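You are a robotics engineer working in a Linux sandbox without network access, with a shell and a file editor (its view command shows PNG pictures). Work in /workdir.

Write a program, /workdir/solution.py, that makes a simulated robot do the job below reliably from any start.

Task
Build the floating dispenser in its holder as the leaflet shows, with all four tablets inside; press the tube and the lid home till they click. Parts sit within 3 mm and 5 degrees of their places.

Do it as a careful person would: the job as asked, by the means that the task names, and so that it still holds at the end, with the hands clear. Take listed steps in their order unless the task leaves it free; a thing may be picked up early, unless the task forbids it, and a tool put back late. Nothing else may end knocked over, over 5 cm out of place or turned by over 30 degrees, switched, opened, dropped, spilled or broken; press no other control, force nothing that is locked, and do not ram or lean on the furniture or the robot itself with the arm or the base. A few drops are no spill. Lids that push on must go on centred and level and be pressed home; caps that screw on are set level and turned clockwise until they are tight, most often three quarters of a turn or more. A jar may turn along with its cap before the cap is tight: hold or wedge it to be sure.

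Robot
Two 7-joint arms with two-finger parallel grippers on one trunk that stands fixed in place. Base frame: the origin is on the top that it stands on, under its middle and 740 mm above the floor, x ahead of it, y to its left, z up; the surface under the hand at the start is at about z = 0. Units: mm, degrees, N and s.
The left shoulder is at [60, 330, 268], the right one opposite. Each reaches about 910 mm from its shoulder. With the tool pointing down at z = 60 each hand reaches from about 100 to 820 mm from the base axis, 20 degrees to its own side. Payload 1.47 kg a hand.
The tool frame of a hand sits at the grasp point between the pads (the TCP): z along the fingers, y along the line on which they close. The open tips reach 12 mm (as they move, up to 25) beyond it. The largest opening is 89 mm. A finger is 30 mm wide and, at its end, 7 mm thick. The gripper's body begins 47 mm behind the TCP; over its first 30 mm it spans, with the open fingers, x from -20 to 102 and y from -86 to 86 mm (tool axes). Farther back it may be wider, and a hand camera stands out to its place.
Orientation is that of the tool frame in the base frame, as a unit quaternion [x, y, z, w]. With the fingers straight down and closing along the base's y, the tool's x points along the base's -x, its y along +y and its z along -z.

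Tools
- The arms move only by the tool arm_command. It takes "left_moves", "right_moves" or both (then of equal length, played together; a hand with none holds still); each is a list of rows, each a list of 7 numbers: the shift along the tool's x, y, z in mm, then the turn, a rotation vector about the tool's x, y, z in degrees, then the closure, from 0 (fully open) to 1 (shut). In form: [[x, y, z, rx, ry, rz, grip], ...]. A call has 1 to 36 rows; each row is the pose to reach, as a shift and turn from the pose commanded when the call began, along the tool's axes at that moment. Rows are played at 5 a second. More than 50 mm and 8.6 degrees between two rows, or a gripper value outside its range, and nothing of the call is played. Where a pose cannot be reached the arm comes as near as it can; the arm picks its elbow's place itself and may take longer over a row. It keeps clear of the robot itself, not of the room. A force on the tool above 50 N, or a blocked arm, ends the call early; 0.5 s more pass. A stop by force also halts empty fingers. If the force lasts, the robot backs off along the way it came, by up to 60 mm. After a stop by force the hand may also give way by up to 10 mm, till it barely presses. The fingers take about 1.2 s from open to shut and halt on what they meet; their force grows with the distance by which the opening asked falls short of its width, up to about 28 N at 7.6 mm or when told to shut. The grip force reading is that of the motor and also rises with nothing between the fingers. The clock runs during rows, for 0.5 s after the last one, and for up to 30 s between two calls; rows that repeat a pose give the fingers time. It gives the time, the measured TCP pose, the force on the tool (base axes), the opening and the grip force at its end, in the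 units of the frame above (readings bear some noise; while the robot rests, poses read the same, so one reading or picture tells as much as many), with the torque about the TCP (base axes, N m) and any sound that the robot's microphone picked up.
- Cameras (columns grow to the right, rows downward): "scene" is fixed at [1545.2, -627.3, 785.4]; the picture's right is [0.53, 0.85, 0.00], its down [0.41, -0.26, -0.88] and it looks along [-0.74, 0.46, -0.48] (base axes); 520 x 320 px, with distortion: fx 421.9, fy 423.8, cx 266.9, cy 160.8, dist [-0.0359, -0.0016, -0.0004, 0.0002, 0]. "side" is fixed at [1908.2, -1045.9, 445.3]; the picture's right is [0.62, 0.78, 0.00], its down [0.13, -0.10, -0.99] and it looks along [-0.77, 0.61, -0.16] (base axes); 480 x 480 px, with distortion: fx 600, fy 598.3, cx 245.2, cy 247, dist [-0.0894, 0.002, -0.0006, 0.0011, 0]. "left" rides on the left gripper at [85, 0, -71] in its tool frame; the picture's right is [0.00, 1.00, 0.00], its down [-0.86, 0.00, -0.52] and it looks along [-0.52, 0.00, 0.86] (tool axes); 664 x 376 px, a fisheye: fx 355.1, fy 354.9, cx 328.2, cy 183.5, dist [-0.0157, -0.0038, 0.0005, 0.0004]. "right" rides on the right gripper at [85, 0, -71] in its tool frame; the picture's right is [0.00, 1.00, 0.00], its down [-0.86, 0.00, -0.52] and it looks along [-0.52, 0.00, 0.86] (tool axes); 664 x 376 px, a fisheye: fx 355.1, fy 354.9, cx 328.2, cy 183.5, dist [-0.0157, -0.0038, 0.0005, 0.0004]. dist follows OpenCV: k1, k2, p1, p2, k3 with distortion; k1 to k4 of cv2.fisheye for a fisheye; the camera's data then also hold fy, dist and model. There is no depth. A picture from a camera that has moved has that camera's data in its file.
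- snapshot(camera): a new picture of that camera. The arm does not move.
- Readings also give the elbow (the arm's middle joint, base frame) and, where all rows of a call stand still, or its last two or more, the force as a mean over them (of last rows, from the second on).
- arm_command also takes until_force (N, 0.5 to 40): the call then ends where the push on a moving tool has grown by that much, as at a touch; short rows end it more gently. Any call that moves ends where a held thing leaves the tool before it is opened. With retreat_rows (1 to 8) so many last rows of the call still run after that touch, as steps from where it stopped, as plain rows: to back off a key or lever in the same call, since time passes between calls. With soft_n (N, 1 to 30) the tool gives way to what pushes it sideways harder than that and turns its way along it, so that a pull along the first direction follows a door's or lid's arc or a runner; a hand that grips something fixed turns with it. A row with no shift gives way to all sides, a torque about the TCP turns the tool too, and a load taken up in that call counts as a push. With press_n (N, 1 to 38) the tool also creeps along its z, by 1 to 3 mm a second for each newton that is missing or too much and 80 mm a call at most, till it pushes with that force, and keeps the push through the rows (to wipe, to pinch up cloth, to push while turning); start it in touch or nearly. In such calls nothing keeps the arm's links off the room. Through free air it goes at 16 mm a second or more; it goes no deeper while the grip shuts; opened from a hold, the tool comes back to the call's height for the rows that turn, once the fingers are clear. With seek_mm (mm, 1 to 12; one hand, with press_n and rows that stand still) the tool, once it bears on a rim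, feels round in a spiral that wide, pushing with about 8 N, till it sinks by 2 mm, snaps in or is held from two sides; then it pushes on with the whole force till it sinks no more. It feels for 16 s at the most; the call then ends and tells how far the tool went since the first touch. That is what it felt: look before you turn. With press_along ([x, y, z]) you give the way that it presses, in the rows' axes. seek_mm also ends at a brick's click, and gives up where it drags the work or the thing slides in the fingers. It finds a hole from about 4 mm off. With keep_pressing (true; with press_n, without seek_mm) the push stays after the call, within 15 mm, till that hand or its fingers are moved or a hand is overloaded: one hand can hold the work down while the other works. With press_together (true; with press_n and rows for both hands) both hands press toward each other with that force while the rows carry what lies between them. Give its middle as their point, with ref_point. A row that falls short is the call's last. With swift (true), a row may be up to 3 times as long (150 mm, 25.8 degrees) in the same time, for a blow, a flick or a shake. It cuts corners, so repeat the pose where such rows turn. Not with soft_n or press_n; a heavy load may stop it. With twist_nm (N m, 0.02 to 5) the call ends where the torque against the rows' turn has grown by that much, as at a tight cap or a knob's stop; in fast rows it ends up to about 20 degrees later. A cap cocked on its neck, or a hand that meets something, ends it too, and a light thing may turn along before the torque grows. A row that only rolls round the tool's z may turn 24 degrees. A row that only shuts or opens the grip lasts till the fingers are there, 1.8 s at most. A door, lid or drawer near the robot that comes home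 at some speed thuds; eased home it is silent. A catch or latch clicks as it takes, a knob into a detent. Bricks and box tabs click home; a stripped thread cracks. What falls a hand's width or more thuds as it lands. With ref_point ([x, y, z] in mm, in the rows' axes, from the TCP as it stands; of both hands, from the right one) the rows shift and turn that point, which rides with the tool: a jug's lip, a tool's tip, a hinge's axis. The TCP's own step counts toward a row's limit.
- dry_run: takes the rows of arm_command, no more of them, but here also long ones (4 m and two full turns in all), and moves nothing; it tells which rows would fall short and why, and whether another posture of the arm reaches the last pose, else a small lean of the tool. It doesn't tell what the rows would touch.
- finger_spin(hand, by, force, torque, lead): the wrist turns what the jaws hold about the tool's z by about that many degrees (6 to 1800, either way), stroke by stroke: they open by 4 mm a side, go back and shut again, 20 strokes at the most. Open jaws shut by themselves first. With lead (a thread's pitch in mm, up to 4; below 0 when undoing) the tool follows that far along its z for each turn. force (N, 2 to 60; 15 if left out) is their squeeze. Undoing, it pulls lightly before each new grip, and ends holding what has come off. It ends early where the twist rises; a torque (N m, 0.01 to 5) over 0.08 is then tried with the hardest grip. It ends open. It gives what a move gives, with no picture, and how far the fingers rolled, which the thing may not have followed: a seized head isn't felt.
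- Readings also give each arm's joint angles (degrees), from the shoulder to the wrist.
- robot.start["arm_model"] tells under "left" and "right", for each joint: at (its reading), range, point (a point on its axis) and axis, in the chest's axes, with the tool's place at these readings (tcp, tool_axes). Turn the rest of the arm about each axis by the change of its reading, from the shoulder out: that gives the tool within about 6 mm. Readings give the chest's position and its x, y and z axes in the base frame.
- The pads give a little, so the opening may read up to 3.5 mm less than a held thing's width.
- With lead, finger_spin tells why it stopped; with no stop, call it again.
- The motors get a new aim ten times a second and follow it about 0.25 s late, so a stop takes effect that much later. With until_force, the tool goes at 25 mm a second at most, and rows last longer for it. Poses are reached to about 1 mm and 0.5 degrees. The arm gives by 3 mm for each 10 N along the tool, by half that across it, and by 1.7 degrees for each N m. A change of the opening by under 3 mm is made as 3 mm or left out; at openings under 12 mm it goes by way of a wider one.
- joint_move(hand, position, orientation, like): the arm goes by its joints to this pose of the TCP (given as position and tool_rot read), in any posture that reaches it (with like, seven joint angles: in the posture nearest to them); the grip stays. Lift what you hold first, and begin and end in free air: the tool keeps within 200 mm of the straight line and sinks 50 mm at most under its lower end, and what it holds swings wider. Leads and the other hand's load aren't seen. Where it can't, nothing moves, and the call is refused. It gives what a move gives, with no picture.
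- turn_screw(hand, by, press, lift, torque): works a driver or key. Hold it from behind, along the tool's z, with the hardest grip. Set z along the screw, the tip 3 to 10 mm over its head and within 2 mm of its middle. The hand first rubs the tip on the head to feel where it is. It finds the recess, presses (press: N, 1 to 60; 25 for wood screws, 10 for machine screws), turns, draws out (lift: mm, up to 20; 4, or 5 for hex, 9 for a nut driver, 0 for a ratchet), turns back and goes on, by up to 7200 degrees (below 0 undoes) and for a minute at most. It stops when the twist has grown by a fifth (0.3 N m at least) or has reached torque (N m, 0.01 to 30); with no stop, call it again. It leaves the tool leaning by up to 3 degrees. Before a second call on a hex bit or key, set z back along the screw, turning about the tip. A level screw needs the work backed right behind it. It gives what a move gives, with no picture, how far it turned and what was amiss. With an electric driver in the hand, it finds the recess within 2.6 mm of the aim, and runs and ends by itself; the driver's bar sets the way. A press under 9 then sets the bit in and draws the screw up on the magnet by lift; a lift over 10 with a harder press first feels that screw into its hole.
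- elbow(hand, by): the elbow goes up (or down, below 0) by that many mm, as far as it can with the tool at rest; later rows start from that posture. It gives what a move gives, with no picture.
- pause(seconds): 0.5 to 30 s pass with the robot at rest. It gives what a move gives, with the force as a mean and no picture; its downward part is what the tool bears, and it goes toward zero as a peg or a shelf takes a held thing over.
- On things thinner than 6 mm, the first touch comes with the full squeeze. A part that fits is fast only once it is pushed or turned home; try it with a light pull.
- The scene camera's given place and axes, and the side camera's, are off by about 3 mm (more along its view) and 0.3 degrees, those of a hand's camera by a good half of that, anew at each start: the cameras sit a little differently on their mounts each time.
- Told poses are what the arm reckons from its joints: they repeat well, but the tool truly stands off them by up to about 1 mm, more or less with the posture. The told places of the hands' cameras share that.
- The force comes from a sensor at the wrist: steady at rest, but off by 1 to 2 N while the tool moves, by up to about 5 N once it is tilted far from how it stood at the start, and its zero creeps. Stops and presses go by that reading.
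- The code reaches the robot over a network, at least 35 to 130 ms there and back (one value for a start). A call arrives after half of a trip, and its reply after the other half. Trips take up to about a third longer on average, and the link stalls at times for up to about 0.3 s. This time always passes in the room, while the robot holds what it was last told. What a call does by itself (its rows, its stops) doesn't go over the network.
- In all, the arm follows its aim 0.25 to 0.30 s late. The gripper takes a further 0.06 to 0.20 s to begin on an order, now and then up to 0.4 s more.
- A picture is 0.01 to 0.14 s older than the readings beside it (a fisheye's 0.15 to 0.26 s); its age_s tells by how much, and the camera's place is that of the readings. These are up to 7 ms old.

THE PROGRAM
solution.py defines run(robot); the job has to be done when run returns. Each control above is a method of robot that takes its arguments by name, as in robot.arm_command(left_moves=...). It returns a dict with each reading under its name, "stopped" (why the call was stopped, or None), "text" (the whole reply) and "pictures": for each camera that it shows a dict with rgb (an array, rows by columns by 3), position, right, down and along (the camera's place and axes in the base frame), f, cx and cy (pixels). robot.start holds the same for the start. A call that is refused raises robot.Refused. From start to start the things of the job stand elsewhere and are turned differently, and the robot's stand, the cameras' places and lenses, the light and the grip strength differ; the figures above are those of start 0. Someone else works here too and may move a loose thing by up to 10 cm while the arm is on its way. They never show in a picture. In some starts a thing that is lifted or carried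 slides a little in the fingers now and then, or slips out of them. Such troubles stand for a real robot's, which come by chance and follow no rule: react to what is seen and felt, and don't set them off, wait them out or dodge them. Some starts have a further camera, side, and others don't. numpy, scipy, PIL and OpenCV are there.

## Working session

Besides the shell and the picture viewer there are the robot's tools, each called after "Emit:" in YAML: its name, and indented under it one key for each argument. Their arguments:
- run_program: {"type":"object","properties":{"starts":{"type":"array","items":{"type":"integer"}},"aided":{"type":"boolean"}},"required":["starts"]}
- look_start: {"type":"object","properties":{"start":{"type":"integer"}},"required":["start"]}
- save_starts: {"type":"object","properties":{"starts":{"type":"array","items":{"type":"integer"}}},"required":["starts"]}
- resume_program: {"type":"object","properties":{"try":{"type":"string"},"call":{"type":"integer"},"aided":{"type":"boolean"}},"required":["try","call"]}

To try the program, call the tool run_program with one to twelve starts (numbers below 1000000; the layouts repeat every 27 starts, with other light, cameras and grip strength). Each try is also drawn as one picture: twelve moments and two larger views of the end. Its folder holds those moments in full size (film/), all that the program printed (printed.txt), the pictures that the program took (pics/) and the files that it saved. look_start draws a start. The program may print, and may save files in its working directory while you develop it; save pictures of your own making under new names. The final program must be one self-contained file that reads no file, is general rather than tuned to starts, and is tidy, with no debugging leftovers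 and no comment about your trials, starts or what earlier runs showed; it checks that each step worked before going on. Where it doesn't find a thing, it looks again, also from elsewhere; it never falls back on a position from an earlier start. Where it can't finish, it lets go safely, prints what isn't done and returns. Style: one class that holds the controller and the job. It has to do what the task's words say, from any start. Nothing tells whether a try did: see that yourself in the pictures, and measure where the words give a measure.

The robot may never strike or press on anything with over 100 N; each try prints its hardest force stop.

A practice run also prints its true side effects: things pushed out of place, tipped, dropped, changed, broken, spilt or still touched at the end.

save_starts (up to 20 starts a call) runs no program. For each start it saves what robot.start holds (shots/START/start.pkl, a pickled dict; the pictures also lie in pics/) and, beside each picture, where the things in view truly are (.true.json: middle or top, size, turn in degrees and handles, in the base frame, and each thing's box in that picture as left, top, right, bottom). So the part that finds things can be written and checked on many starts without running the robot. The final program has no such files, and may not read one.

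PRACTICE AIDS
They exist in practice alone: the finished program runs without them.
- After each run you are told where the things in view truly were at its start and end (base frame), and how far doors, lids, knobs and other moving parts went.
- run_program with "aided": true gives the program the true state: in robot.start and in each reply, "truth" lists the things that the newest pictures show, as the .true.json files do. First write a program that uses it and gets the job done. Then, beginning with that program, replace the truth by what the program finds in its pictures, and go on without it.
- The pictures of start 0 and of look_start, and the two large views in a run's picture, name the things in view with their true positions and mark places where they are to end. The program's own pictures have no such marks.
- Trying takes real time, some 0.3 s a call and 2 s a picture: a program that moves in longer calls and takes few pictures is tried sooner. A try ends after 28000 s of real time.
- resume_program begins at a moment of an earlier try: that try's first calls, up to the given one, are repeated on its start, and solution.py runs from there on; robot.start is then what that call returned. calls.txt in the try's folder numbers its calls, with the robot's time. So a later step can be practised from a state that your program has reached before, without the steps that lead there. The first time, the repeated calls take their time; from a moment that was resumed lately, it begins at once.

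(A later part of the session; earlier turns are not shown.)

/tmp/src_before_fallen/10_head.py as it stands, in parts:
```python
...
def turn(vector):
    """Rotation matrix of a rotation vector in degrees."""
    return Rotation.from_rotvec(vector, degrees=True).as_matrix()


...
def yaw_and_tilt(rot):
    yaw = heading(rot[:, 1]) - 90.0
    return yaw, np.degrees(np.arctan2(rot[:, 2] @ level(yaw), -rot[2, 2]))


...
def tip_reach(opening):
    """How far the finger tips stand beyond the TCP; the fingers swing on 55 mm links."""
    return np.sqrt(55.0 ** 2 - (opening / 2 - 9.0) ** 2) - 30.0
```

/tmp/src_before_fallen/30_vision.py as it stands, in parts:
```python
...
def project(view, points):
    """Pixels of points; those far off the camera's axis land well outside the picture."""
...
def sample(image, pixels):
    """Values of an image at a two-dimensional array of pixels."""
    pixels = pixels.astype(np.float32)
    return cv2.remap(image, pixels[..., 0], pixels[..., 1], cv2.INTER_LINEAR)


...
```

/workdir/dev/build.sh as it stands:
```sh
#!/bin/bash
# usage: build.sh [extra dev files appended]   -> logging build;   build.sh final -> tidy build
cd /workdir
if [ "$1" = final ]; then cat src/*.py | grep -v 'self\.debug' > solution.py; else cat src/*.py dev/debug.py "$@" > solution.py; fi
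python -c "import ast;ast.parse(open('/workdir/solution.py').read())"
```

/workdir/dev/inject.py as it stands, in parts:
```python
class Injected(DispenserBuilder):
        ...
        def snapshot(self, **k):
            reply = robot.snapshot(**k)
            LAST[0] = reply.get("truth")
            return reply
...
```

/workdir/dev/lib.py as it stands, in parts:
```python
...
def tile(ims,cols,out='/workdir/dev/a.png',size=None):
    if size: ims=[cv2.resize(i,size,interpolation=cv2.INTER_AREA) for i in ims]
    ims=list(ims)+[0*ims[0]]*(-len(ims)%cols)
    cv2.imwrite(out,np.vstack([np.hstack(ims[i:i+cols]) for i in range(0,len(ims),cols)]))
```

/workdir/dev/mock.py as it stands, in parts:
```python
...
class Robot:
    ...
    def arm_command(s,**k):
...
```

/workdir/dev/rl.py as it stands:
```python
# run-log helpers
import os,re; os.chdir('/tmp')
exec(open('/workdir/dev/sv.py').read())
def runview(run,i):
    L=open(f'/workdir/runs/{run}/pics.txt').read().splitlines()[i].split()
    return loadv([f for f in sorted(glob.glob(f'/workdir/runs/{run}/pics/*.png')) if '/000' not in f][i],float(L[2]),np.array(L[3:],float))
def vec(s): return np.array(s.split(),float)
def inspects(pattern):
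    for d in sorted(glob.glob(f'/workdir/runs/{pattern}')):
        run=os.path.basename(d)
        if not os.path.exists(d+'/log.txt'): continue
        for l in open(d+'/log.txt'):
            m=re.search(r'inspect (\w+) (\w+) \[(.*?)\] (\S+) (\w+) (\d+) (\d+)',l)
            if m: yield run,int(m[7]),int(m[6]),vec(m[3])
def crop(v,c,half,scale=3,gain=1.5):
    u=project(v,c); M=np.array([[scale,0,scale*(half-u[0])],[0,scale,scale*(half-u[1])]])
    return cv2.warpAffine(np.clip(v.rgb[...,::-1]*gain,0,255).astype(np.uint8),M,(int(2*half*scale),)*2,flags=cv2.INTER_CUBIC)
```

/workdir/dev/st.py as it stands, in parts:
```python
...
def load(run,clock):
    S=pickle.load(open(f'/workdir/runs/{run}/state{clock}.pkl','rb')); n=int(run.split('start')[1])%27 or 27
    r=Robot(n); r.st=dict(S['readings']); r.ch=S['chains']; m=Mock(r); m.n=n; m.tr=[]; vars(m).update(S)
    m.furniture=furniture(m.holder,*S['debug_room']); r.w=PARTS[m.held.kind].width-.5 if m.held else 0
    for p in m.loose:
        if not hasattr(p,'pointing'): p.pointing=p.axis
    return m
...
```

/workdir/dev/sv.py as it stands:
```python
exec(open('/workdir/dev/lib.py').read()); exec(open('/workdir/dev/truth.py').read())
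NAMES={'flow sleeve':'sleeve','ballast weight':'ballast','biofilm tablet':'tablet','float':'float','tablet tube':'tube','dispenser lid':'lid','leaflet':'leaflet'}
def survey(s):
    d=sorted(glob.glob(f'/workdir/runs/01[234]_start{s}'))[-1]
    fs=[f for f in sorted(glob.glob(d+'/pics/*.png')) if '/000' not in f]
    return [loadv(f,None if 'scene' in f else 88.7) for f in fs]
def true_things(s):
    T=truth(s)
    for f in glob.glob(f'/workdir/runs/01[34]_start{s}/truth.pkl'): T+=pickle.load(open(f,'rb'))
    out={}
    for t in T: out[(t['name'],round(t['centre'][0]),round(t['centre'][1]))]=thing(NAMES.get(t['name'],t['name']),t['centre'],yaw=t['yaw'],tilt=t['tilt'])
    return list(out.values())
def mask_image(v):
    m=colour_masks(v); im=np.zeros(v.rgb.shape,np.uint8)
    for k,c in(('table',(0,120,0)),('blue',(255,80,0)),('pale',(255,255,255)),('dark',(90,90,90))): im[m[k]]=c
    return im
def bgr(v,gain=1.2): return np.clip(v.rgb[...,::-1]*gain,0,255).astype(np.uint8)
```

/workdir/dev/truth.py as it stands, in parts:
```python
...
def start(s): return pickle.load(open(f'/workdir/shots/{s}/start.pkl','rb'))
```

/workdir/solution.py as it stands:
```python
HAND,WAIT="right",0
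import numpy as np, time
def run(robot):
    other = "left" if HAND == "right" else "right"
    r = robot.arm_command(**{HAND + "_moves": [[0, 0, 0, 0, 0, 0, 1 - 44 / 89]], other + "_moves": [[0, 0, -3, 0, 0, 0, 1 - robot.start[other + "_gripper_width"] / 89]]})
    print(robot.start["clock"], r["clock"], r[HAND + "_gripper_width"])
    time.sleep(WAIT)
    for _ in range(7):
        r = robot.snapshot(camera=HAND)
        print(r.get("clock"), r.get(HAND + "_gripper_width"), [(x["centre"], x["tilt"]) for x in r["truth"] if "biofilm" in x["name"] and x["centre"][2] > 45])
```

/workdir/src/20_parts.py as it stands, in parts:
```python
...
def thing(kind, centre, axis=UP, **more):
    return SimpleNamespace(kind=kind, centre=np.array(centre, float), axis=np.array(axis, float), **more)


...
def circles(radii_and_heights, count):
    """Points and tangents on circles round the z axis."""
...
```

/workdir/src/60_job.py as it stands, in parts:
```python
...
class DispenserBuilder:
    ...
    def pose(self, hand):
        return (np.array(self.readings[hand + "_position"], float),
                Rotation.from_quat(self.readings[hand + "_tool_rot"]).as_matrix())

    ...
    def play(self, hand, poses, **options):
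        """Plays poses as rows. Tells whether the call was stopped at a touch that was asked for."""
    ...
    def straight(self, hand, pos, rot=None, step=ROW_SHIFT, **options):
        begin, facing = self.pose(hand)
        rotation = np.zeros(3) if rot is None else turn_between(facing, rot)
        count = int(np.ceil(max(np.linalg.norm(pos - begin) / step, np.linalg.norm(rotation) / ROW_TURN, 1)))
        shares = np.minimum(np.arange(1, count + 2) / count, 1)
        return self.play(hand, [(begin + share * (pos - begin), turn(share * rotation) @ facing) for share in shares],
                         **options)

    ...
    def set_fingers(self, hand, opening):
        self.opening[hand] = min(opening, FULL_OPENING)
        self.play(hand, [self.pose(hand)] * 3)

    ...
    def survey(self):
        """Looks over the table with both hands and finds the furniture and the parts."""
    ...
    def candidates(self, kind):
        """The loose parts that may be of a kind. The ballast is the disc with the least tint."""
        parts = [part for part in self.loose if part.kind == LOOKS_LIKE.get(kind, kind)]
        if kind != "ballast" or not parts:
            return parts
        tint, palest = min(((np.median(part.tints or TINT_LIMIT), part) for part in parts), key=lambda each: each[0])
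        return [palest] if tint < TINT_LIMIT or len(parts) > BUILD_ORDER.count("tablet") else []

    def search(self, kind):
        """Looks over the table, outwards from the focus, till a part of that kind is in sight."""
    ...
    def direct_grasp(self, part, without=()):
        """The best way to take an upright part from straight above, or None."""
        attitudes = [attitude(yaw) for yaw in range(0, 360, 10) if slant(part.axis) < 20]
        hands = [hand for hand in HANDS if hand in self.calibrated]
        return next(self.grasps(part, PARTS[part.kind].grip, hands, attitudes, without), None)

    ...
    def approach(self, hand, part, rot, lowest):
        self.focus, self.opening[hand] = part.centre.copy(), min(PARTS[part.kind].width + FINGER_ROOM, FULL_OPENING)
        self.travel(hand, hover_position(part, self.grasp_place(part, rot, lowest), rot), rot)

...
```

```bash
cd /workdir && cat > /tmp/t4.py <<'E'
exec(open('/workdir/dev/rl.py').read())
import pickle
D=pickle.load(open('/tmp/stack.pkl','rb'))
def rough(d,R=13):
    v=d['v']; L=v.masks['light']
    g=ndimage.gaussian_gradient_magnitude(L,1.5)
    part=thing('tablet',[*d['c'][:2],26+16*d['n']])
    pts=circles([(r,8) for r in range(3,R+1,2)],48)[0]+part.centre
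    return np.percentile(sample(g,project(v,pts)[None]),95)
for R in (11,13):
    out=sorted(((round(float(rough(d,R)),3),d['run'],d['i'],d['n'],d['ok']) for d in D if d['lean']<8),reverse=True)
    print(R,*out[:26],sep=' '); print(np.percentile([o[0] for o in out],[50,90]))
E
python /tmp/t4.py
```

```text
11 (0.299, '043_start10', 107, 2, True) (0.285, '043_start10', 106, 2, True) (0.161, '040_start7', 91, 2, True) (0.158, '040_start7', 95, 3, True) (0.154, '043_start12', 129, 2, True) (0.144, '040_start7', 106, 4, False) (0.141, '040_start7', 92, 2, True) (0.136, '043_start12', 130, 2, False) (0.134, '040_start7', 100, 3, False) (0.129, '040_start7', 105, 4, False) (0.128, '040_start7', 104, 4, False) (0.125, '040_start7', 116, 3, True) (0.1, '033_start158', 34, 1, True) (0.053, '043_start3', 73, 2, False) (0.05, '043_start4', 89, 2, False) (0.038, '027_start142', 31, 1, True) (0.037, '043_start4', 86, 1, True) (0.037, '040_start22', 94, 2, True) (0.035, '040_start22', 80, 1, False) (0.034, '031_start147', 86, 1, True) (0.034, '027_start142', 36, 2, True) (0.033, '033_start158', 38, 2, True) (0.033, '027_start146', 29, 1, True) (0.033, '027_start142', 35, 2, True) (0.031, '040_start22', 90, 1, True) (0.031, '033_start160', 40, 2, True)
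[0.02 0.03]
13 (0.299, '043_start10', 107, 2, True) (0.28, '043_start10', 106, 2, True) (0.178, '040_start7', 104, 4, False) (0.171, '040_start7', 105, 4, False) (0.169, '040_start7', 116, 3, True) (0.168, '040_start7', 91, 2, True) (0.163, '040_start7', 106, 4, False) (0.16, '040_start7', 95, 3, True) (0.158, '033_start158', 34, 1, True) (0.152, '043_start12', 129, 2, True) (0.15, '040_start7', 92, 2, True) (0.144, '040_start7', 100, 3, False) (0.139, '043_start12', 130, 2, False) (0.1, '043_start3', 73, 2, False) (0.096, '043_start3', 72, 2, False) (0.083, '043_start4', 89, 2, False) (0.071, '034_start1', 70, 3, False) (0.069, '034_start1', 71, 3, False) (0.068, '027_start138', 36, 1, True) (0.064, '043_start3', 74, 2, False) (0.061, '033_start166', 43, 1, True) (0.06, '031_start154', 37, 2, True) (0.058, '034_start1', 69, 3, False) (0.053, '043_start9', 87, 2, False) (0.053, '043_start4', 113, 4, True) (0.052, '031_start147', 86, 1, True)
[0.02 0.05]
```

```bash
cd /workdir && cat > /tmp/t1.py <<'E'
exec(open('/workdir/dev/rl.py').read())
ims=[]
for run,i in (('033_start158',34),('033_start158',37),('033_start158',38),('043_start10',106),('043_start12',129),('027_start142',31),('027_start138',36),('033_start166',43)):
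    c=None
    for l in open(f'/workdir/runs/{run}/log.txt'):
        m=re.search(r'inspect (\w+) tube \[(.*?)\] (\S+) tablet (\d+) (\d+) ',l)
        if m and int(m[5])==i: c=vec(m[2]); c[2]=155
    if c is None: c=last
    last=c
    v=runview(run,i); im=crop(v,c,70,2.2,1.6); cv2.putText(im,f'{run[4:]} #{i}',(5,20),0,.6,(0,255,255),2); ims.append(im)
tile(ims,4)
E
python /tmp/t1.py; grep "tablet" runs/033_start158/log.txt | sed -n 1,24p | cut -c1-170
```

```text
 111.3  . locate tablet [371.01 218.2    6.5 ] [-1.5   1.37 -1.5 ] 0.0 0.0 0.82 0.96 True [-0.03 -0.02] 0.0 18
 231.7  . locate tablet [231.4   16.33   8.  ] [0.62 0.13 0.  ] 0.0 0.0 0.82 0.96 True [0.47 0.46] 0.0 31
 239.2  . grip tablet 35.6 27.6 [0.8  0.37 0.24]
 240.7  . held tablet [ 0.19 -0.07 23.81] [-0.66 -0.07  0.31] 0.6 0.77 35.6 32
 243.9  . held tablet [ 0.5  -0.06 23.93] [0.31 0.01 0.11] 0.66 0.73 35.6 33
 247.1  . down tablet [ 0.67 -0.75  0.04] [-0.4  0.3  0.7] True
 253.8  . inspect left tube [330.12  50.57  92.83] 0.61 tablet 4 34 True 6.05 [0.51]
 253.8 s  the tablet is in
 259.7  . locate tablet [ 366.6 -199.     8. ] [0.63 0.11 0.  ] 0.0 0.0 0.81 0.96 True [0.47 0.47] 0.0 35
 267.1  . grip tablet 35.6 27.5 [ 0.6  -0.1   0.54]
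 268.6  . held tablet [ 0.26 -0.1  24.  ] [-0.17 -0.1   0.2 ] 0.2 0.75 35.6 36
 272.6  . held tablet [ 0.29 -0.11 24.12] [ 0.04 -0.    0.12] 0.14 0.74 35.6 37
 280.2  . down tablet [-0.17 -0.28 -0.06] [-0.6  0.5  0.7] True
 287.9  . inspect left tube [330.27  50.44  92.93] 0.59 tablet 5 38 True 5.05 [0.52]
 287.9 s  the tablet is in
 295.9  . locate tablet [ 299.31 -268.91    8.  ] [ 0.73 -0.17  0.  ] 0.0 0.0 0.84 0.96 True [0.48 0.46] 0.0 39
 303.1  . grip tablet 36.0 27.2 [-0.11  0.11 -0.46]
 304.6  . held tablet [-0.7  -0.27 23.28] [-0.54 -0.27  0.48] 0.77 0.64 36.0 40
 309.8  . held tablet [-0.77  0.32 23.29] [-0.07  0.6   0.01] 0.46 0.68 36.0 41
 317.3  . down tablet [ 0.3  -0.38 -0.06] [-0.5  0.4  0.7] True
 324.2  . inspect left tube [330.35  50.48  92.76] 0.58 tablet 6 42 True -3.45 [0.52]
 324.2 s  the tablet is in
 337.8  . inspect right tube [329.7   50.48  92.47] 0.66 tablet 6 43 True -3.95 [0.47]
 342.0  . locate tablet [243.72 150.62   8.  ] [-0.35  0.13  0.  ] 0.0 0.0 0.81 0.96 True [0.44 0.48] 0.0 44
```

View /workdir/dev/a.png

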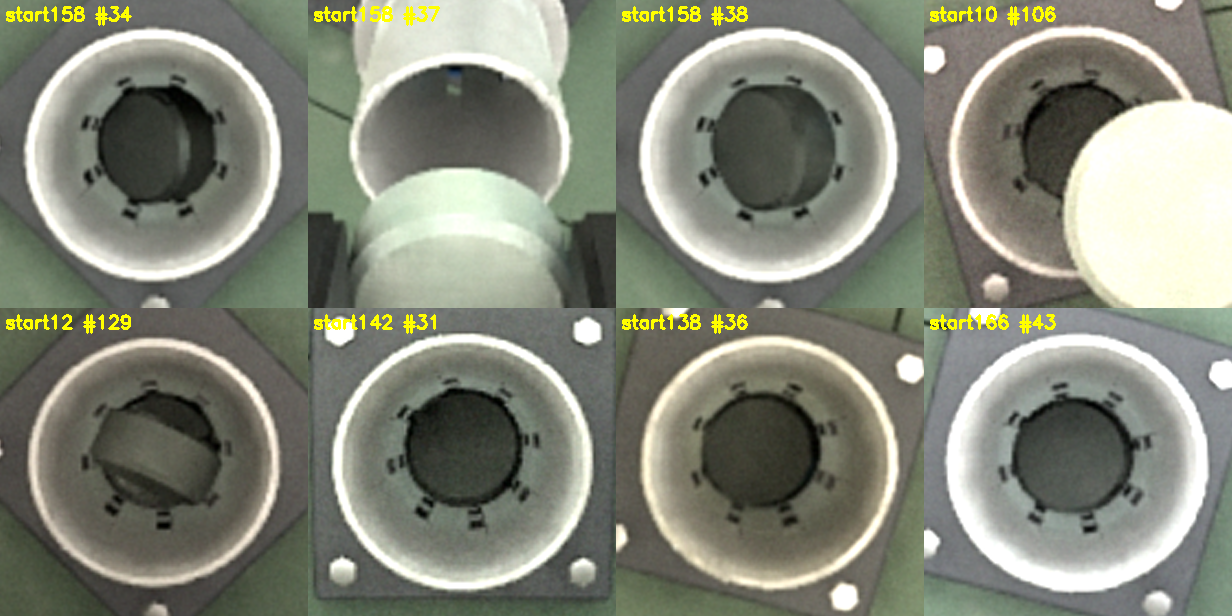

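```bash
cd /workdir && cat > dev/rel2.py <<'E'
import numpy as np, time
def run(robot):
    r = robot.arm_command(**{HAND + "_moves": [[0, 0, 0, 0, 0, ROLL, 1 - 44 / 89]]})
    print(robot.start["clock"], r["clock"], r[HAND + "_gripper_width"], r[HAND + "_position"])
    time.sleep(WAIT)
    for _ in range(7):
        r = robot.snapshot(camera=HAND)
        print([(x["centre"], x["tilt"], x["yaw"]) for x in r["truth"] if "biofilm" in x["name"] and x["centre"][2] > 45], end=" ")
E
(echo 'HAND,WAIT,ROLL="right",0,1.5'; cat dev/rel2.py) > solution.py
```

```text
(no output)
```

Emit:
resume_program:
  try: "040_start7"
  call: 383
  aided: true

```text
start 7: the program ran to its end; ended at 640 s after 8 calls; force stops 0; side effects: none; picture: runs/050_start7/film.png
truly, at the start (base frame, mm): flow sleeve middle [478.0, 115.0, 29.0], turned 83.0 degrees; ballast weight middle [286.0, -80.0, 7.0], turned -10.0 degrees; biofilm tablet middle [738.0, -78.0, 8.0], turned 157.0 degrees; biofilm tablet middle [364.0, -22.0, 8.0], turned 163.0 degrees; biofilm tablet middle [400.0, -200.0, 8.0], turned 113.0 degrees; biofilm tablet middle [673.0, 33.0, 8.0], turned 80.0 degrees; float middle [268.0, 158.0, 19.0], turned 56.0 degrees; tablet tube middle [595.0, -194.0, 27.0], turned 150.0 degrees; dispenser lid middle [623.0, 113.0, 9.0], turned 33.0 degrees; leaflet middle [592.0, 342.0, 133.0], turned 1.0 degrees
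truly, at the end (base frame, mm): flow sleeve middle [500.0, -19.0, 41.0], turned 95.0 degrees; biofilm tablet middle [738.0, -78.0, 8.0], turned 157.0 degrees; biofilm tablet middle [500.0, -20.0, 42.0], turned 155.0 degrees; biofilm tablet middle [499.0, -19.0, 68.0], turned 91.0 degrees; biofilm tablet middle [673.0, 33.0, 8.0], turned 80.0 degrees; float middle [268.0, 158.0, 19.0], turned 56.0 degrees; tablet tube middle [500.0, -19.0, 93.0], turned -140.0 degrees; dispenser lid middle [623.0, 113.0, 9.0], turned 33.0 degrees; leaflet middle [592.0, 342.0, 133.0], turned 1.0 degrees
638.2 639.6 44.5 [499.1, -19.2, 181.2]
[([499.0, -19.0, 68.0], 90, 91.0)] [([499.0, -19.0, 68.0], 90, 91.0)] [([499.0, -19.0, 68.0], 90, 91.0)] [([499.0, -19.0, 68.0], 90, 91.0)] [([499.0, -19.0, 68.0], 90, 91.0)] [([499.0, -19.0, 68.0], 90, 91.0)] [([499.0, -19.0, 68.0], 90, 91.0)]
```

```bash
cd /workdir && cat > dev/rel2.py <<'E'
import numpy as np, time
def run(robot):
    r = robot.arm_command(**{HAND + "_moves": [[0, 0, -4, 0, 0, ROLL, 1 - 44 / 89]]})
    print(robot.start["clock"], r["clock"], r[HAND + "_gripper_width"], r[HAND + "_position"])
    time.sleep(WAIT)
    for _ in range(7):
        r = robot.snapshot(camera=HAND)
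        print([(x["centre"], x["tilt"], x["yaw"]) for x in r["truth"] if "biofilm" in x["name"] and x["centre"][2] > 45], end=" ")
E
(echo 'HAND,WAIT,ROLL="right",0,5'; cat dev/rel2.py) > solution.py
```

```text
(no output)
```

Emit:
resume_program:
  try: "040_start7"
  call: 383
  aided: true

```text
start 7: the program ran to its end; ended at 640 s after 8 calls; force stops 0; side effects: none; picture: runs/051_start7/film.png
truly, at the start (base frame, mm): flow sleeve middle [478.0, 115.0, 29.0], turned 83.0 degrees; ballast weight middle [286.0, -80.0, 7.0], turned -10.0 degrees; biofilm tablet middle [738.0, -78.0, 8.0], turned 157.0 degrees; biofilm tablet middle [364.0, -22.0, 8.0], turned 163.0 degrees; biofilm tablet middle [400.0, -200.0, 8.0], turned 113.0 degrees; biofilm tablet middle [673.0, 33.0, 8.0], turned 80.0 degrees; float middle [268.0, 158.0, 19.0], turned 56.0 degrees; tablet tube middle [595.0, -194.0, 27.0], turned 150.0 degrees; dispenser lid middle [623.0, 113.0, 9.0], turned 33.0 degrees; leaflet middle [592.0, 342.0, 133.0], turned 1.0 degrees
truly, at the end (base frame, mm): flow sleeve middle [500.0, -19.0, 41.0], turned 95.0 degrees; biofilm tablet middle [738.0, -78.0, 8.0], turned 157.0 degrees; biofilm tablet middle [501.0, -20.0, 42.0], turned 155.0 degrees; biofilm tablet middle [500.0, -18.0, 58.0], turned 150.0 degrees; biofilm tablet middle [673.0, 33.0, 8.0], turned 80.0 degrees; float middle [268.0, 158.0, 19.0], turned 56.0 degrees; tablet tube middle [500.0, -19.0, 93.0], turned -140.0 degrees; dispenser lid middle [623.0, 113.0, 9.0], turned 33.0 degrees; leaflet middle [592.0, 342.0, 133.0], turned 1.0 degrees
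638.2 639.6 44.5 [499.1, -18.9, 184.5]
[([500.0, -18.0, 58.0], 0, 150.0)] [([500.0, -18.0, 58.0], 0, 150.0)] [([500.0, -18.0, 58.0], 0, 150.0)] [([500.0, -18.0, 58.0], 0, 150.0)] [([500.0, -18.0, 58.0], 0, 150.0)] [([500.0, -18.0, 58.0], 0, 150.0)] [([500.0, -18.0, 58.0], 0, 150.0)]
```

```bash
cd /workdir && cat > /tmp/t1.py <<'E'
exec(open('/workdir/dev/rl.py').read())
for run,ii in (('043_start4',(112,113,117)),('033_start158',(33,34,37,38)),('040_start7',(90,91))):
    print(run,[(i,round(yaw_and_tilt(runview(run,i).tool_rot)[0])) for i in ii])
E
python /tmp/t1.py; cat > /tmp/t5.py <<'E'
exec(open('/workdir/dev/rl.py').read())
import pickle
D=[d for d in pickle.load(open('/tmp/stack.pkl','rb')) if d['run'][:3] in ('027','031','033') and d['ok']]
print(len(D)); ims=[]
for d in D:
    v=d['v']; c=np.array([*d['c'][:2],34+16*d['n']]); u=project(v,c); s=1.0; h=44
    M=np.array([[s,0,s*(h-u[0])],[0,s,s*(h-u[1])]]); L=cv2.warpAffine(v.masks['light'],M,(88,88))
    m=np.median(L[30:58,30:58]); ims.append(np.clip((L-m)*190+110,0,255).astype(np.uint8))
while len(ims)%16: ims.append(ims[0]*0)
cv2.imwrite('/workdir/dev/a.png',np.vstack([np.hstack(ims[i:i+16]) for i in range(0,len(ims),16)]))
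E
python /tmp/t5.py
```

```text
043_start4 [(112, -195), (113, -105), (117, 0)]
033_start158 [(33, 30), (34, 45), (37, 30), (38, 45)]
040_start7 [(90, -90), (91, -90)]
180
```

View /workdir/dev/a.png

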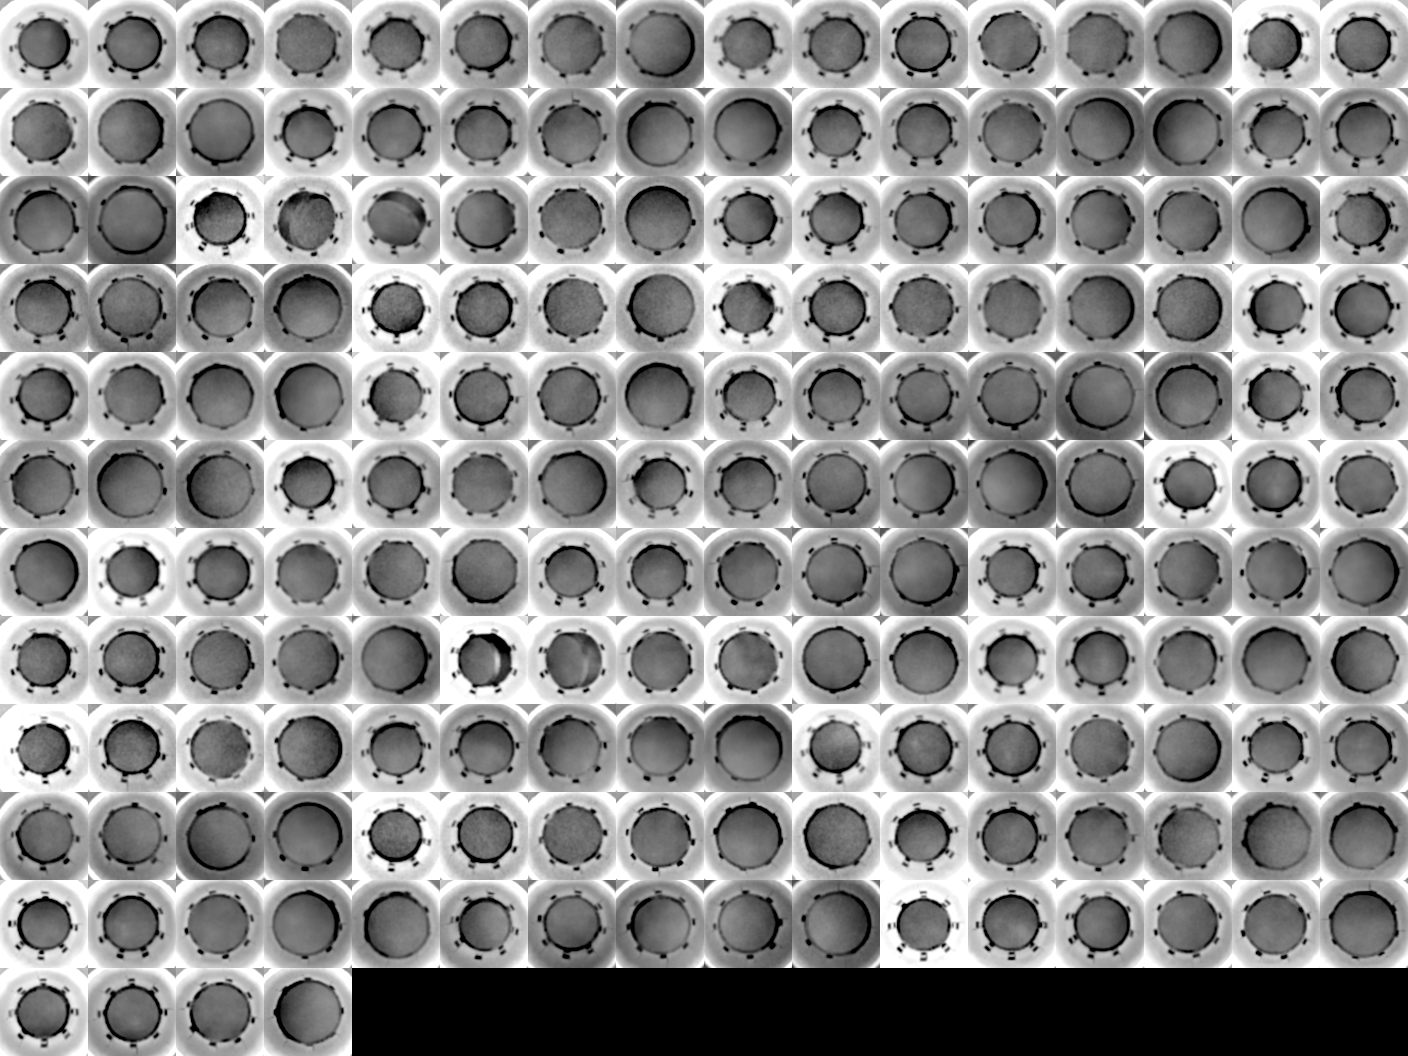

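```bash
cd /workdir && cat > dev/kick.py <<'E'


class Kick(DispenserBuilder):
    def note(self, text):
        pass

    def where(self, hand, near):
        truth = self.robot.snapshot(camera=hand)["truth"]
        found = [t for t in truth if "biofilm" in t["name"]]
        best = min(found, key=lambda t: np.linalg.norm(np.array(t["centre"]) - near))
        return np.array(best["centre"], float), best["tilt"]

    def trial(self):
        self.survey()
        self.calibrated = set(HANDS)
        results = {name: [] for name in STYLES}
        out = open("kick.txt", "w")
        count = 0
        for part in sorted(self.candidates("tablet"), key=lambda p: -min(np.linalg.norm(p.centre - o.centre) for o in self.loose if o is not p)):
            grasp = self.direct_grasp(part)
            if grasp is None or np.median(part.tints) < TINT_LIMIT:
                continue
            _, hand, rot = grasp
            self.approach(hand, part, rot, 7.0)
            home, tilt = self.where(hand, part.centre)
            now = home
            while count < DROPS and tilt in (0, 180) and np.linalg.norm(now - home) < 25:
                name = list(STYLES)[count % len(STYLES)]
                style = dict(dict(grip=7.0, steps=[44.0], shut=0.0, tilt=0.0, side=0.0, roll=0.0), **STYLES[name])
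                count += 1
                pos = np.array([*now[:2], style["grip"] + tip_reach(36.0)]) + rot[:, 0] * self.chance.uniform(-1, 1)
                self.opening[hand] = 56.0
                self.play(hand, [(self.pose(hand)[0] * [0, 0, 1] + pos * [1, 1, 0], rot), (pos + 20 * UP, rot), (pos + 5 * UP, rot), (pos, rot), (pos, rot)])
                self.set_fingers(hand, style["shut"])
                width = self.width(hand)
                if width < 30:
                    break
                top = np.array([*home[:2], pos[2] + HEIGHT])
                lean = rot @ turn([style["side"], style["tilt"], style["roll"]])
                self.play(hand, [(pos + HEIGHT * UP, rot), (top, lean), (top, lean)])
                before, _ = self.where(hand, home)
                at = self.pose(hand)[0]
                for step in style["steps"]:
                    self.set_fingers(hand, step)
                self.play(hand, [(top + 20 * UP, rot)])
                now, tilt = self.where(hand, home)
                shift = (now - before) @ rot
                results[name].append(shift[:2])
                print(name, hand, *shift[:2].round(1), tilt, width, round(before[2], 1), file=out, flush=True)
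            self.set_fingers(hand, 56.0)
            self.straight(hand, self.pose(hand)[0] + 60 * UP)
        print(count)


def run(robot):
    Kick(robot).trial()
E
cat > /tmp/cfgk.py <<'E'
DROPS, HEIGHT = 60, 25.0
STYLES = dict(usual={}, high=dict(grip=10.0), deep=dict(grip=3.5), ease=dict(steps=[34.0, 44.0]), tilt=dict(tilt=4.0))
E
bash dev/build.sh /tmp/cfgk.py dev/kick.py
```

```text
(no output)
```

Emit:
run_program:
  starts: [7,4,23]
  aided: true

```text
start 7: the program crashed; ended at 26 s after 18 calls; force stops 0; side effects: none; picture: runs/052_start7/film.png
truly, at the start (base frame, mm): flow sleeve middle [478.0, 115.0, 29.0], turned 83.0 degrees; ballast weight middle [286.0, -80.0, 7.0], turned -10.0 degrees; biofilm tablet middle [738.0, -78.0, 8.0], turned 157.0 degrees; biofilm tablet middle [364.0, -22.0, 8.0], turned 163.0 degrees; biofilm tablet middle [400.0, -200.0, 8.0], turned 113.0 degrees; biofilm tablet middle [673.0, 33.0, 8.0], turned 80.0 degrees; float middle [268.0, 158.0, 19.0], turned 56.0 degrees; tablet tube middle [595.0, -194.0, 27.0], turned 150.0 degrees; dispenser lid middle [623.0, 113.0, 9.0], turned 33.0 degrees; leaflet middle [592.0, 342.0, 133.0], turned 1.0 degrees
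truly, at the end (base frame, mm): flow sleeve middle [478.0, 115.0, 29.0], turned 83.0 degrees; ballast weight middle [286.0, -80.0, 7.0], turned -10.0 degrees; biofilm tablet middle [738.0, -78.0, 8.0], turned 157.0 degrees; biofilm tablet middle [364.0, -22.0, 8.0], turned 163.0 degrees; biofilm tablet middle [400.0, -200.0, 8.0], turned 113.0 degrees; biofilm tablet middle [673.0, 33.0, 8.0], turned 80.0 degrees; float middle [268.0, 158.0, 19.0], turned 56.0 degrees; tablet tube middle [595.0, -194.0, 27.0], turned 150.0 degrees; dispenser lid middle [623.0, 113.0, 9.0], turned 33.0 degrees; leaflet middle [592.0, 342.0, 133.0], turned 1.0 degrees
Traceback (most recent call last):
  File "solution.py", line 2106, in run
    Kick(robot).trial()
    ~~~~~~~~~~~~~~~~~^^
  File "solution.py", line 2083, in trial
    self.play(hand, [(self.pose(hand)[0] * [0, 0, 1] + pos * [1, 1, 0], rot), (pos + 20 * UP, rot), (pos + 5 * UP, rot), (pos, rot), (pos, rot)])
    ~~~~~~~~~^^^^^^^^^^^^^^^^^^^^^^^^^^^^^^^^^^^^^^^^^^^^^^^^^^^^^^^^^^^^^^^^^^^^^^^^^^^^^^^^^^^^^^^^^^^^^^^^^^^^^^^^^^^^^^^^^^^^^^^^^^^^^^^^^^^^
  File "solution.py", line 1128, in play
    self.readings = self.robot.arm_command(**{hand + "_moves": np.array(rows).tolist()}, **options)
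                    ~~~~~~~~~~~~~~~~~~~~~~^^^^^^^^^^^^^^^^^^^^^^^^^^^^^^^^^^^^^^^^^^^^^^^^^^^^^^^^^
Refused: row 2 steps farther than a row can; nothing moved

start 4: the program crashed; ended at 34 s after 18 calls; force stops 0; side effects: none; picture: runs/052_start4/film.png
truly, at the start (base frame, mm): flow sleeve middle [168.0, 232.0, 29.0], turned 113.0 degrees; ballast weight middle [214.0, 306.0, 7.0], turned 165.0 degrees; biofilm tablet middle [422.0, 45.0, 8.0], turned 175.0 degrees; biofilm tablet middle [358.0, -103.0, 8.0], turned -154.0 degrees; biofilm tablet middle [166.0, 76.0, 8.0], turned -173.0 degrees; biofilm tablet middle [182.0, -82.0, 8.0], turned 146.0 degrees; float middle [499.0, 364.0, 19.0], turned 169.0 degrees; tablet tube middle [327.0, 270.0, 27.0], turned 166.0 degrees; dispenser lid middle [303.0, 164.0, 9.0], turned 63.0 degrees; leaflet middle [636.0, 25.0, 133.0], turned -94.0 degrees
truly, at the end (base frame, mm): flow sleeve middle [168.0, 232.0, 29.0], turned 113.0 degrees; ballast weight middle [214.0, 306.0, 7.0], turned 165.0 degrees; biofilm tablet middle [422.0, 45.0, 8.0], turned 175.0 degrees; biofilm tablet middle [358.0, -103.0, 8.0], turned -154.0 degrees; biofilm tablet middle [166.0, 76.0, 8.0], turned -173.0 degrees; biofilm tablet middle [182.0, -82.0, 8.0], turned 146.0 degrees; float middle [499.0, 364.0, 19.0], turned 169.0 degrees; tablet tube middle [327.0, 270.0, 27.0], turned 166.0 degrees; dispenser lid middle [303.0, 164.0, 9.0], turned 63.0 degrees; leaflet middle [636.0, 25.0, 133.0], turned -94.0 degrees
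Traceback (most recent call last):
  File "solution.py", line 2106, in run
    Kick(robot).trial()
    ~~~~~~~~~~~~~~~~~^^
  File "solution.py", line 2083, in trial
    self.play(hand, [(self.pose(hand)[0] * [0, 0, 1] + pos * [1, 1, 0], rot), (pos + 20 * UP, rot), (pos + 5 * UP, rot), (pos, rot), (pos, rot)])
    ~~~~~~~~~^^^^^^^^^^^^^^^^^^^^^^^^^^^^^^^^^^^^^^^^^^^^^^^^^^^^^^^^^^^^^^^^^^^^^^^^^^^^^^^^^^^^^^^^^^^^^^^^^^^^^^^^^^^^^^^^^^^^^^^^^^^^^^^^^^^^
  File "solution.py", line 1128, in play
    self.readings = self.robot.arm_command(**{hand + "_moves": np.array(rows).tolist()}, **options)
                    ~~~~~~~~~~~~~~~~~~~~~~^^^^^^^^^^^^^^^^^^^^^^^^^^^^^^^^^^^^^^^^^^^^^^^^^^^^^^^^^
Refused: row 2 steps farther than a row can; nothing moved

start 23: the program crashed; ended at 36 s after 18 calls; force stops 0; side effects: none; picture: runs/052_start23/film.png
truly, at the start (base frame, mm): flow sleeve middle [165.0, 233.0, 29.0], turned 49.0 degrees; ballast weight middle [371.0, 218.0, 7.0], turned -26.0 degrees; biofilm tablet middle [232.0, 16.0, 8.0], turned -107.0 degrees; biofilm tablet middle [300.0, -269.0, 8.0], turned 22.0 degrees; biofilm tablet middle [244.0, 150.0, 8.0], turned -152.0 degrees; biofilm tablet middle [366.0, -199.0, 8.0], turned 47.0 degrees; float middle [437.0, 383.0, 19.0], turned -152.0 degrees; tablet tube middle [259.0, 359.0, 27.0], turned -70.0 degrees; dispenser lid middle [464.0, -211.0, 9.0], turned 30.0 degrees; leaflet middle [688.0, -66.0, 133.0], turned -86.0 degrees
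truly, at the end (base frame, mm): flow sleeve middle [165.0, 233.0, 29.0], turned 49.0 degrees; ballast weight middle [371.0, 218.0, 7.0], turned -26.0 degrees; biofilm tablet middle [232.0, 16.0, 8.0], turned -107.0 degrees; biofilm tablet middle [300.0, -269.0, 8.0], turned 22.0 degrees; biofilm tablet middle [244.0, 150.0, 8.0], turned -152.0 degrees; biofilm tablet middle [366.0, -199.0, 8.0], turned 47.0 degrees; float middle [437.0, 383.0, 19.0], turned -152.0 degrees; tablet tube middle [259.0, 359.0, 27.0], turned -70.0 degrees; dispenser lid middle [464.0, -211.0, 9.0], turned 30.0 degrees
Traceback (most recent call last):
  File "solution.py", line 2106, in run
    Kick(robot).trial()
    ~~~~~~~~~~~~~~~~~^^
  File "solution.py", line 2083, in trial
    self.play(hand, [(self.pose(hand)[0] * [0, 0, 1] + pos * [1, 1, 0], rot), (pos + 20 * UP, rot), (pos + 5 * UP, rot), (pos, rot), (pos, rot)])
    ~~~~~~~~~^^^^^^^^^^^^^^^^^^^^^^^^^^^^^^^^^^^^^^^^^^^^^^^^^^^^^^^^^^^^^^^^^^^^^^^^^^^^^^^^^^^^^^^^^^^^^^^^^^^^^^^^^^^^^^^^^^^^^^^^^^^^^^^^^^^^
  File "solution.py", line 1128, in play
    self.readings = self.robot.arm_command(**{hand + "_moves": np.array(rows).tolist()}, **options)
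                    ~~~~~~~~~~~~~~~~~~~~~~^^^^^^^^^^^^^^^^^^^^^^^^^^^^^^^^^^^^^^^^^^^^^^^^^^^^^^^^^
Refused: row 2 steps farther than a row can; nothing moved
```

```bash
cd /workdir && python - <<'E'
s=open('dev/kick.py').read()
s=s.replace("            now = home\n","            now = home\n            self.straight(hand, np.array([*home[:2], 75.0]))\n")
s=s.replace("(pos + 20 * UP, rot), (pos + 5 * UP, rot)","(pos + 18 * UP, rot), (pos + 5 * UP, rot)")
open('dev/kick.py','w').write(s)
E
bash dev/build.sh /tmp/cfgk.py dev/kick.py
```

```text
(no output)
```

Emit:
run_program:
  starts: [7,23]
  aided: true

```text
start 7: the program ran to its end; ended at 506 s after 467 calls; force stops 0; side effects: none; picture: runs/053_start7/film.png
truly, at the start (base frame, mm): flow sleeve middle [478.0, 115.0, 29.0], turned 83.0 degrees; ballast weight middle [286.0, -80.0, 7.0], turned -10.0 degrees; biofilm tablet middle [738.0, -78.0, 8.0], turned 157.0 degrees; biofilm tablet middle [364.0, -22.0, 8.0], turned 163.0 degrees; biofilm tablet middle [400.0, -200.0, 8.0], turned 113.0 degrees; biofilm tablet middle [673.0, 33.0, 8.0], turned 80.0 degrees; float middle [268.0, 158.0, 19.0], turned 56.0 degrees; tablet tube middle [595.0, -194.0, 27.0], turned 150.0 degrees; dispenser lid middle [623.0, 113.0, 9.0], turned 33.0 degrees; leaflet middle [592.0, 342.0, 133.0], turned 1.0 degrees
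truly, at the end (base frame, mm): flow sleeve middle [478.0, 115.0, 29.0], turned 83.0 degrees; ballast weight middle [286.0, -80.0, 7.0], turned -10.0 degrees; biofilm tablet middle [738.0, -78.0, 8.0], turned 157.0 degrees; biofilm tablet middle [364.0, -22.0, 8.0], turned 163.0 degrees; biofilm tablet middle [384.0, -203.0, 8.0], turned 137.0 degrees; biofilm tablet middle [673.0, 33.0, 8.0], turned 80.0 degrees; float middle [268.0, 158.0, 19.0], turned 56.0 degrees; tablet tube middle [595.0, -194.0, 27.0], turned 150.0 degrees; dispenser lid middle [623.0, 113.0, 9.0], turned 33.0 degrees; leaflet middle [592.0, 342.0, 133.0], turned 1.0 degrees
60

start 23: the program ran to its end; ended at 534 s after 477 calls; force stops 0; side effects: none; picture: runs/053_start23/film.png
truly, at the start (base frame, mm): flow sleeve middle [165.0, 233.0, 29.0], turned 49.0 degrees; ballast weight middle [371.0, 218.0, 7.0], turned -26.0 degrees; biofilm tablet middle [232.0, 16.0, 8.0], turned -107.0 degrees; biofilm tablet middle [300.0, -269.0, 8.0], turned 22.0 degrees; biofilm tablet middle [244.0, 150.0, 8.0], turned -152.0 degrees; biofilm tablet middle [366.0, -199.0, 8.0], turned 47.0 degrees; float middle [437.0, 383.0, 19.0], turned -152.0 degrees; tablet tube middle [259.0, 359.0, 27.0], turned -70.0 degrees; dispenser lid middle [464.0, -211.0, 9.0], turned 30.0 degrees; leaflet middle [688.0, -66.0, 133.0], turned -86.0 degrees
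truly, at the end (base frame, mm): flow sleeve middle [165.0, 233.0, 29.0], turned 49.0 degrees; ballast weight middle [371.0, 218.0, 7.0], turned -26.0 degrees; biofilm tablet middle [233.0, 14.0, 8.0], turned -87.0 degrees; biofilm tablet middle [300.0, -269.0, 8.0], turned 22.0 degrees; biofilm tablet middle [244.0, 150.0, 8.0], turned -152.0 degrees; biofilm tablet middle [366.0, -199.0, 8.0], turned 47.0 degrees; float middle [437.0, 383.0, 19.0], turned -152.0 degrees; tablet tube middle [259.0, 359.0, 27.0], turned -70.0 degrees; dispenser lid middle [464.0, -211.0, 9.0], turned 30.0 degrees; leaflet middle [688.0, -66.0, 133.0], turned -86.0 degrees
60
```

```bash
cd /workdir && cat > dev/kicks.py <<'E'
import sys,glob,collections,numpy as np
R=collections.defaultdict(list)
for f in sorted(glob.glob(f'/workdir/runs/{sys.argv[1]}*/kick.txt')):
    for l in open(f):
        n,h,x,y,t,w,z=l.split(); R[n].append((float(x),float(y),float(t)))
for n,v in R.items():
    v=np.array(v); print(f'{n:8s} n={len(v)} |x| {abs(v[:,0]).mean():.1f} |y| {abs(v[:,1]).mean():.1f} tilted {(v[:,2]!=0).sum()} y:',*[int(round(y)) for y in sorted(v[:,1])])
E
python dev/kicks.py 053
```

```text
usual    n=24 |x| 2.3 |y| 3.4 tilted 0 y: -14 -13 -10 -7 -4 -1 -1 0 0 0 0 0 0 0 0 0 0 0 0 0 1 3 11 12
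high     n=24 |x| 2.2 |y| 4.1 tilted 0 y: -14 -14 -10 -8 -7 -5 -2 -1 -1 -1 0 0 0 0 0 0 0 0 0 1 2 7 10 14
deep     n=24 |x| 1.3 |y| 2.7 tilted 0 y: -5 -3 -2 -1 -1 -1 -1 0 0 0 0 0 0 0 0 0 0 0 1 4 5 12 13 15
ease     n=24 |x| 1.2 |y| 3.4 tilted 0 y: -9 -3 -2 -1 0 0 0 0 0 0 0 0 0 0 0 1 2 7 7 8 8 10 10 13
tilt     n=24 |x| 5.1 |y| 3.8 tilted 0 y: -11 -7 -6 -5 -5 -4 -4 -4 -3 -2 -1 -1 0 0 0 0 2 2 3 4 4 5 8 9
```

```bash
cd /workdir && for s in 7 23; do awk '{printf "%s(%d,%d,%s,%s) ", substr($1,1,1),$3,$4,$6,$7}' runs/053_start$s/kick.txt; echo; echo; done
```

```text
u(0,-13,35.5,33.0) h(0,0,35.1,33.0) d(0,0,35.5,34.0) e(1,8,35.1,33.0) t(1,-1,35.1,34.0) u(0,0,35.5,32.0) h(1,1,35.1,34.0) d(0,0,35.1,33.0) e(0,0,35.1,32.0) t(4,2,35.1,34.0) u(0,-4,35.5,33.0) h(2,-10,35.1,33.0) d(0,5,35.1,33.0) e(2,10,35.1,33.0) t(10,0,35.1,33.0) u(0,0,35.5,33.0) h(0,0,35.5,32.0) d(0,-2,35.1,33.0) e(0,0,35.1,32.0) t(6,7,35.1,33.0) u(1,-9,35.5,33.0) h(-5,-14,35.1,33.0) d(0,0,35.1,33.0) e(4,7,35.1,33.0) t(1,4,35.1,34.0) u(-13,-1,35.9,32.0) h(0,0,35.5,33.0) d(0,0,35.5,34.0) e(0,0,35.1,34.0) t(1,-1,35.1,32.0) u(-3,11,35.1,33.0) h(-6,-5,35.1,33.0) d(0,0,35.5,33.0) e(0,0,35.1,34.0) t(-2,1,35.1,33.0) u(0,0,35.5,34.0) h(0,0,35.5,33.0) d(0,0,35.1,33.0) e(0,0,35.5,33.0) t(4,-4,35.1,33.0) u(0,1,35.1,33.0) h(3,0,35.1,33.0) d(0,0,35.1,34.0) e(0,-2,35.1,33.0) t(0,0,35.5,33.0) u(0,0,35.5,33.0) h(0,-1,35.1,34.0) d(4,12,35.1,32.0) e(1,-9,35.1,33.0) t(5,-3,35.1,33.0) u(0,0,35.1,33.0) h(-4,-14,35.1,33.0) d(0,0,35.1,33.0) e(0,0,35.1,31.0) t(7,4,35.1,33.0) u(0,0,35.1,32.0) h(6,-7,35.1,33.0) d(-5,-2,35.1,33.0) e(0,0,35.1,34.0) t(11,-11,35.5,33.0) 

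u(0,0,35.6,33.0) h(1,-8,35.2,33.0) d(2,0,35.2,33.0) e(0,-3,35.2,32.0) t(5,-5,35.2,32.0) u(1,2,35.2,32.0) h(3,10,35.2,33.0) d(5,15,35.2,33.0) e(0,0,35.6,33.0) t(3,-3,35.2,33.0) u(0,0,35.2,33.0) h(-3,6,35.2,32.0) d(0,-1,35.6,34.0) e(0,13,35.6,32.0) t(1,-7,35.6,33.0) u(1,0,35.2,33.0) h(-8,13,35.2,32.0) d(0,-1,35.6,34.0) e(-3,0,35.6,34.0) t(-1,0,35.6,33.0) u(0,0,35.2,33.0) h(1,0,35.6,33.0) d(0,0,35.2,33.0) e(0,0,35.6,33.0) t(5,3,35.6,33.0) u(11,12,35.2,34.0) h(0,2,35.2,32.0) d(0,0,35.6,33.0) e(0,0,35.6,29.0) t(8,-5,35.2,33.0) u(0,0,35.6,32.0) h(0,0,35.2,34.0) d(0,0,35.2,32.0) e(-1,7,35.6,33.0) t(8,-4,35.6,33.0) u(4,-7,35.6,33.0) h(0,0,35.6,33.0) d(1,-5,35.2,31.0) e(1,6,35.2,32.0) t(7,-4,35.6,32.0) u(-2,0,35.2,34.0) h(2,0,35.2,34.0) d(0,0,35.2,34.0) e(0,0,35.6,33.0) t(9,4,35.6,32.0) u(2,0,35.2,33.0) h(0,0,35.2,33.0) d(-5,4,35.2,34.0) e(1,1,35.2,33.0) t(9,9,35.6,34.0) u(-9,-14,35.6,33.0) h(0,-1,35.6,32.0) d(5,13,35.2,32.0) e(0,0,35.6,33.0) t(3,0,35.6,33.0) u(0,0,35.2,32.0) h(0,-2,35.6,33.0) d(0,0,35.2,32.0) e(7,9,35.2,34.0) t(-2,-1,35.6,31.0) 
```

```bash
cd /workdir && python - <<'E'
s=open('dev/kick.py').read()
s=s.replace("""                for step in style["steps"]:
                    self.set_fingers(hand, step)
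""","""                seen = []
                for step in style["steps"]:
                    self.set_fingers(hand, step)
                    seen.append(f"{self.width(hand)}/{self.readings[hand + '_grasp_force']}")
""").replace("round(before[2], 1), file","round(before[2], 1), *seen, file")
open('dev/kick.py','w').write(s)
s=open('dev/kicks.py').read().replace("=l.split()","=l.split()[:7]")
open('dev/kicks.py','w').write(s)
E
cat > /tmp/cfgk.py <<'E'
DROPS, HEIGHT = 72, 25.0
STYLES = dict(a355=dict(steps=[35.5, 44.0]), b360=dict(steps=[36.0, 44.0]), c365=dict(steps=[36.5, 44.0]), d370=dict(steps=[37.0, 44.0]), e360deep=dict(grip=3.5, steps=[36.0, 44.0]), f365deep=dict(grip=3.5, steps=[36.5, 44.0]))
E
bash dev/build.sh /tmp/cfgk.py dev/kick.py
```

```text
(no output)
```

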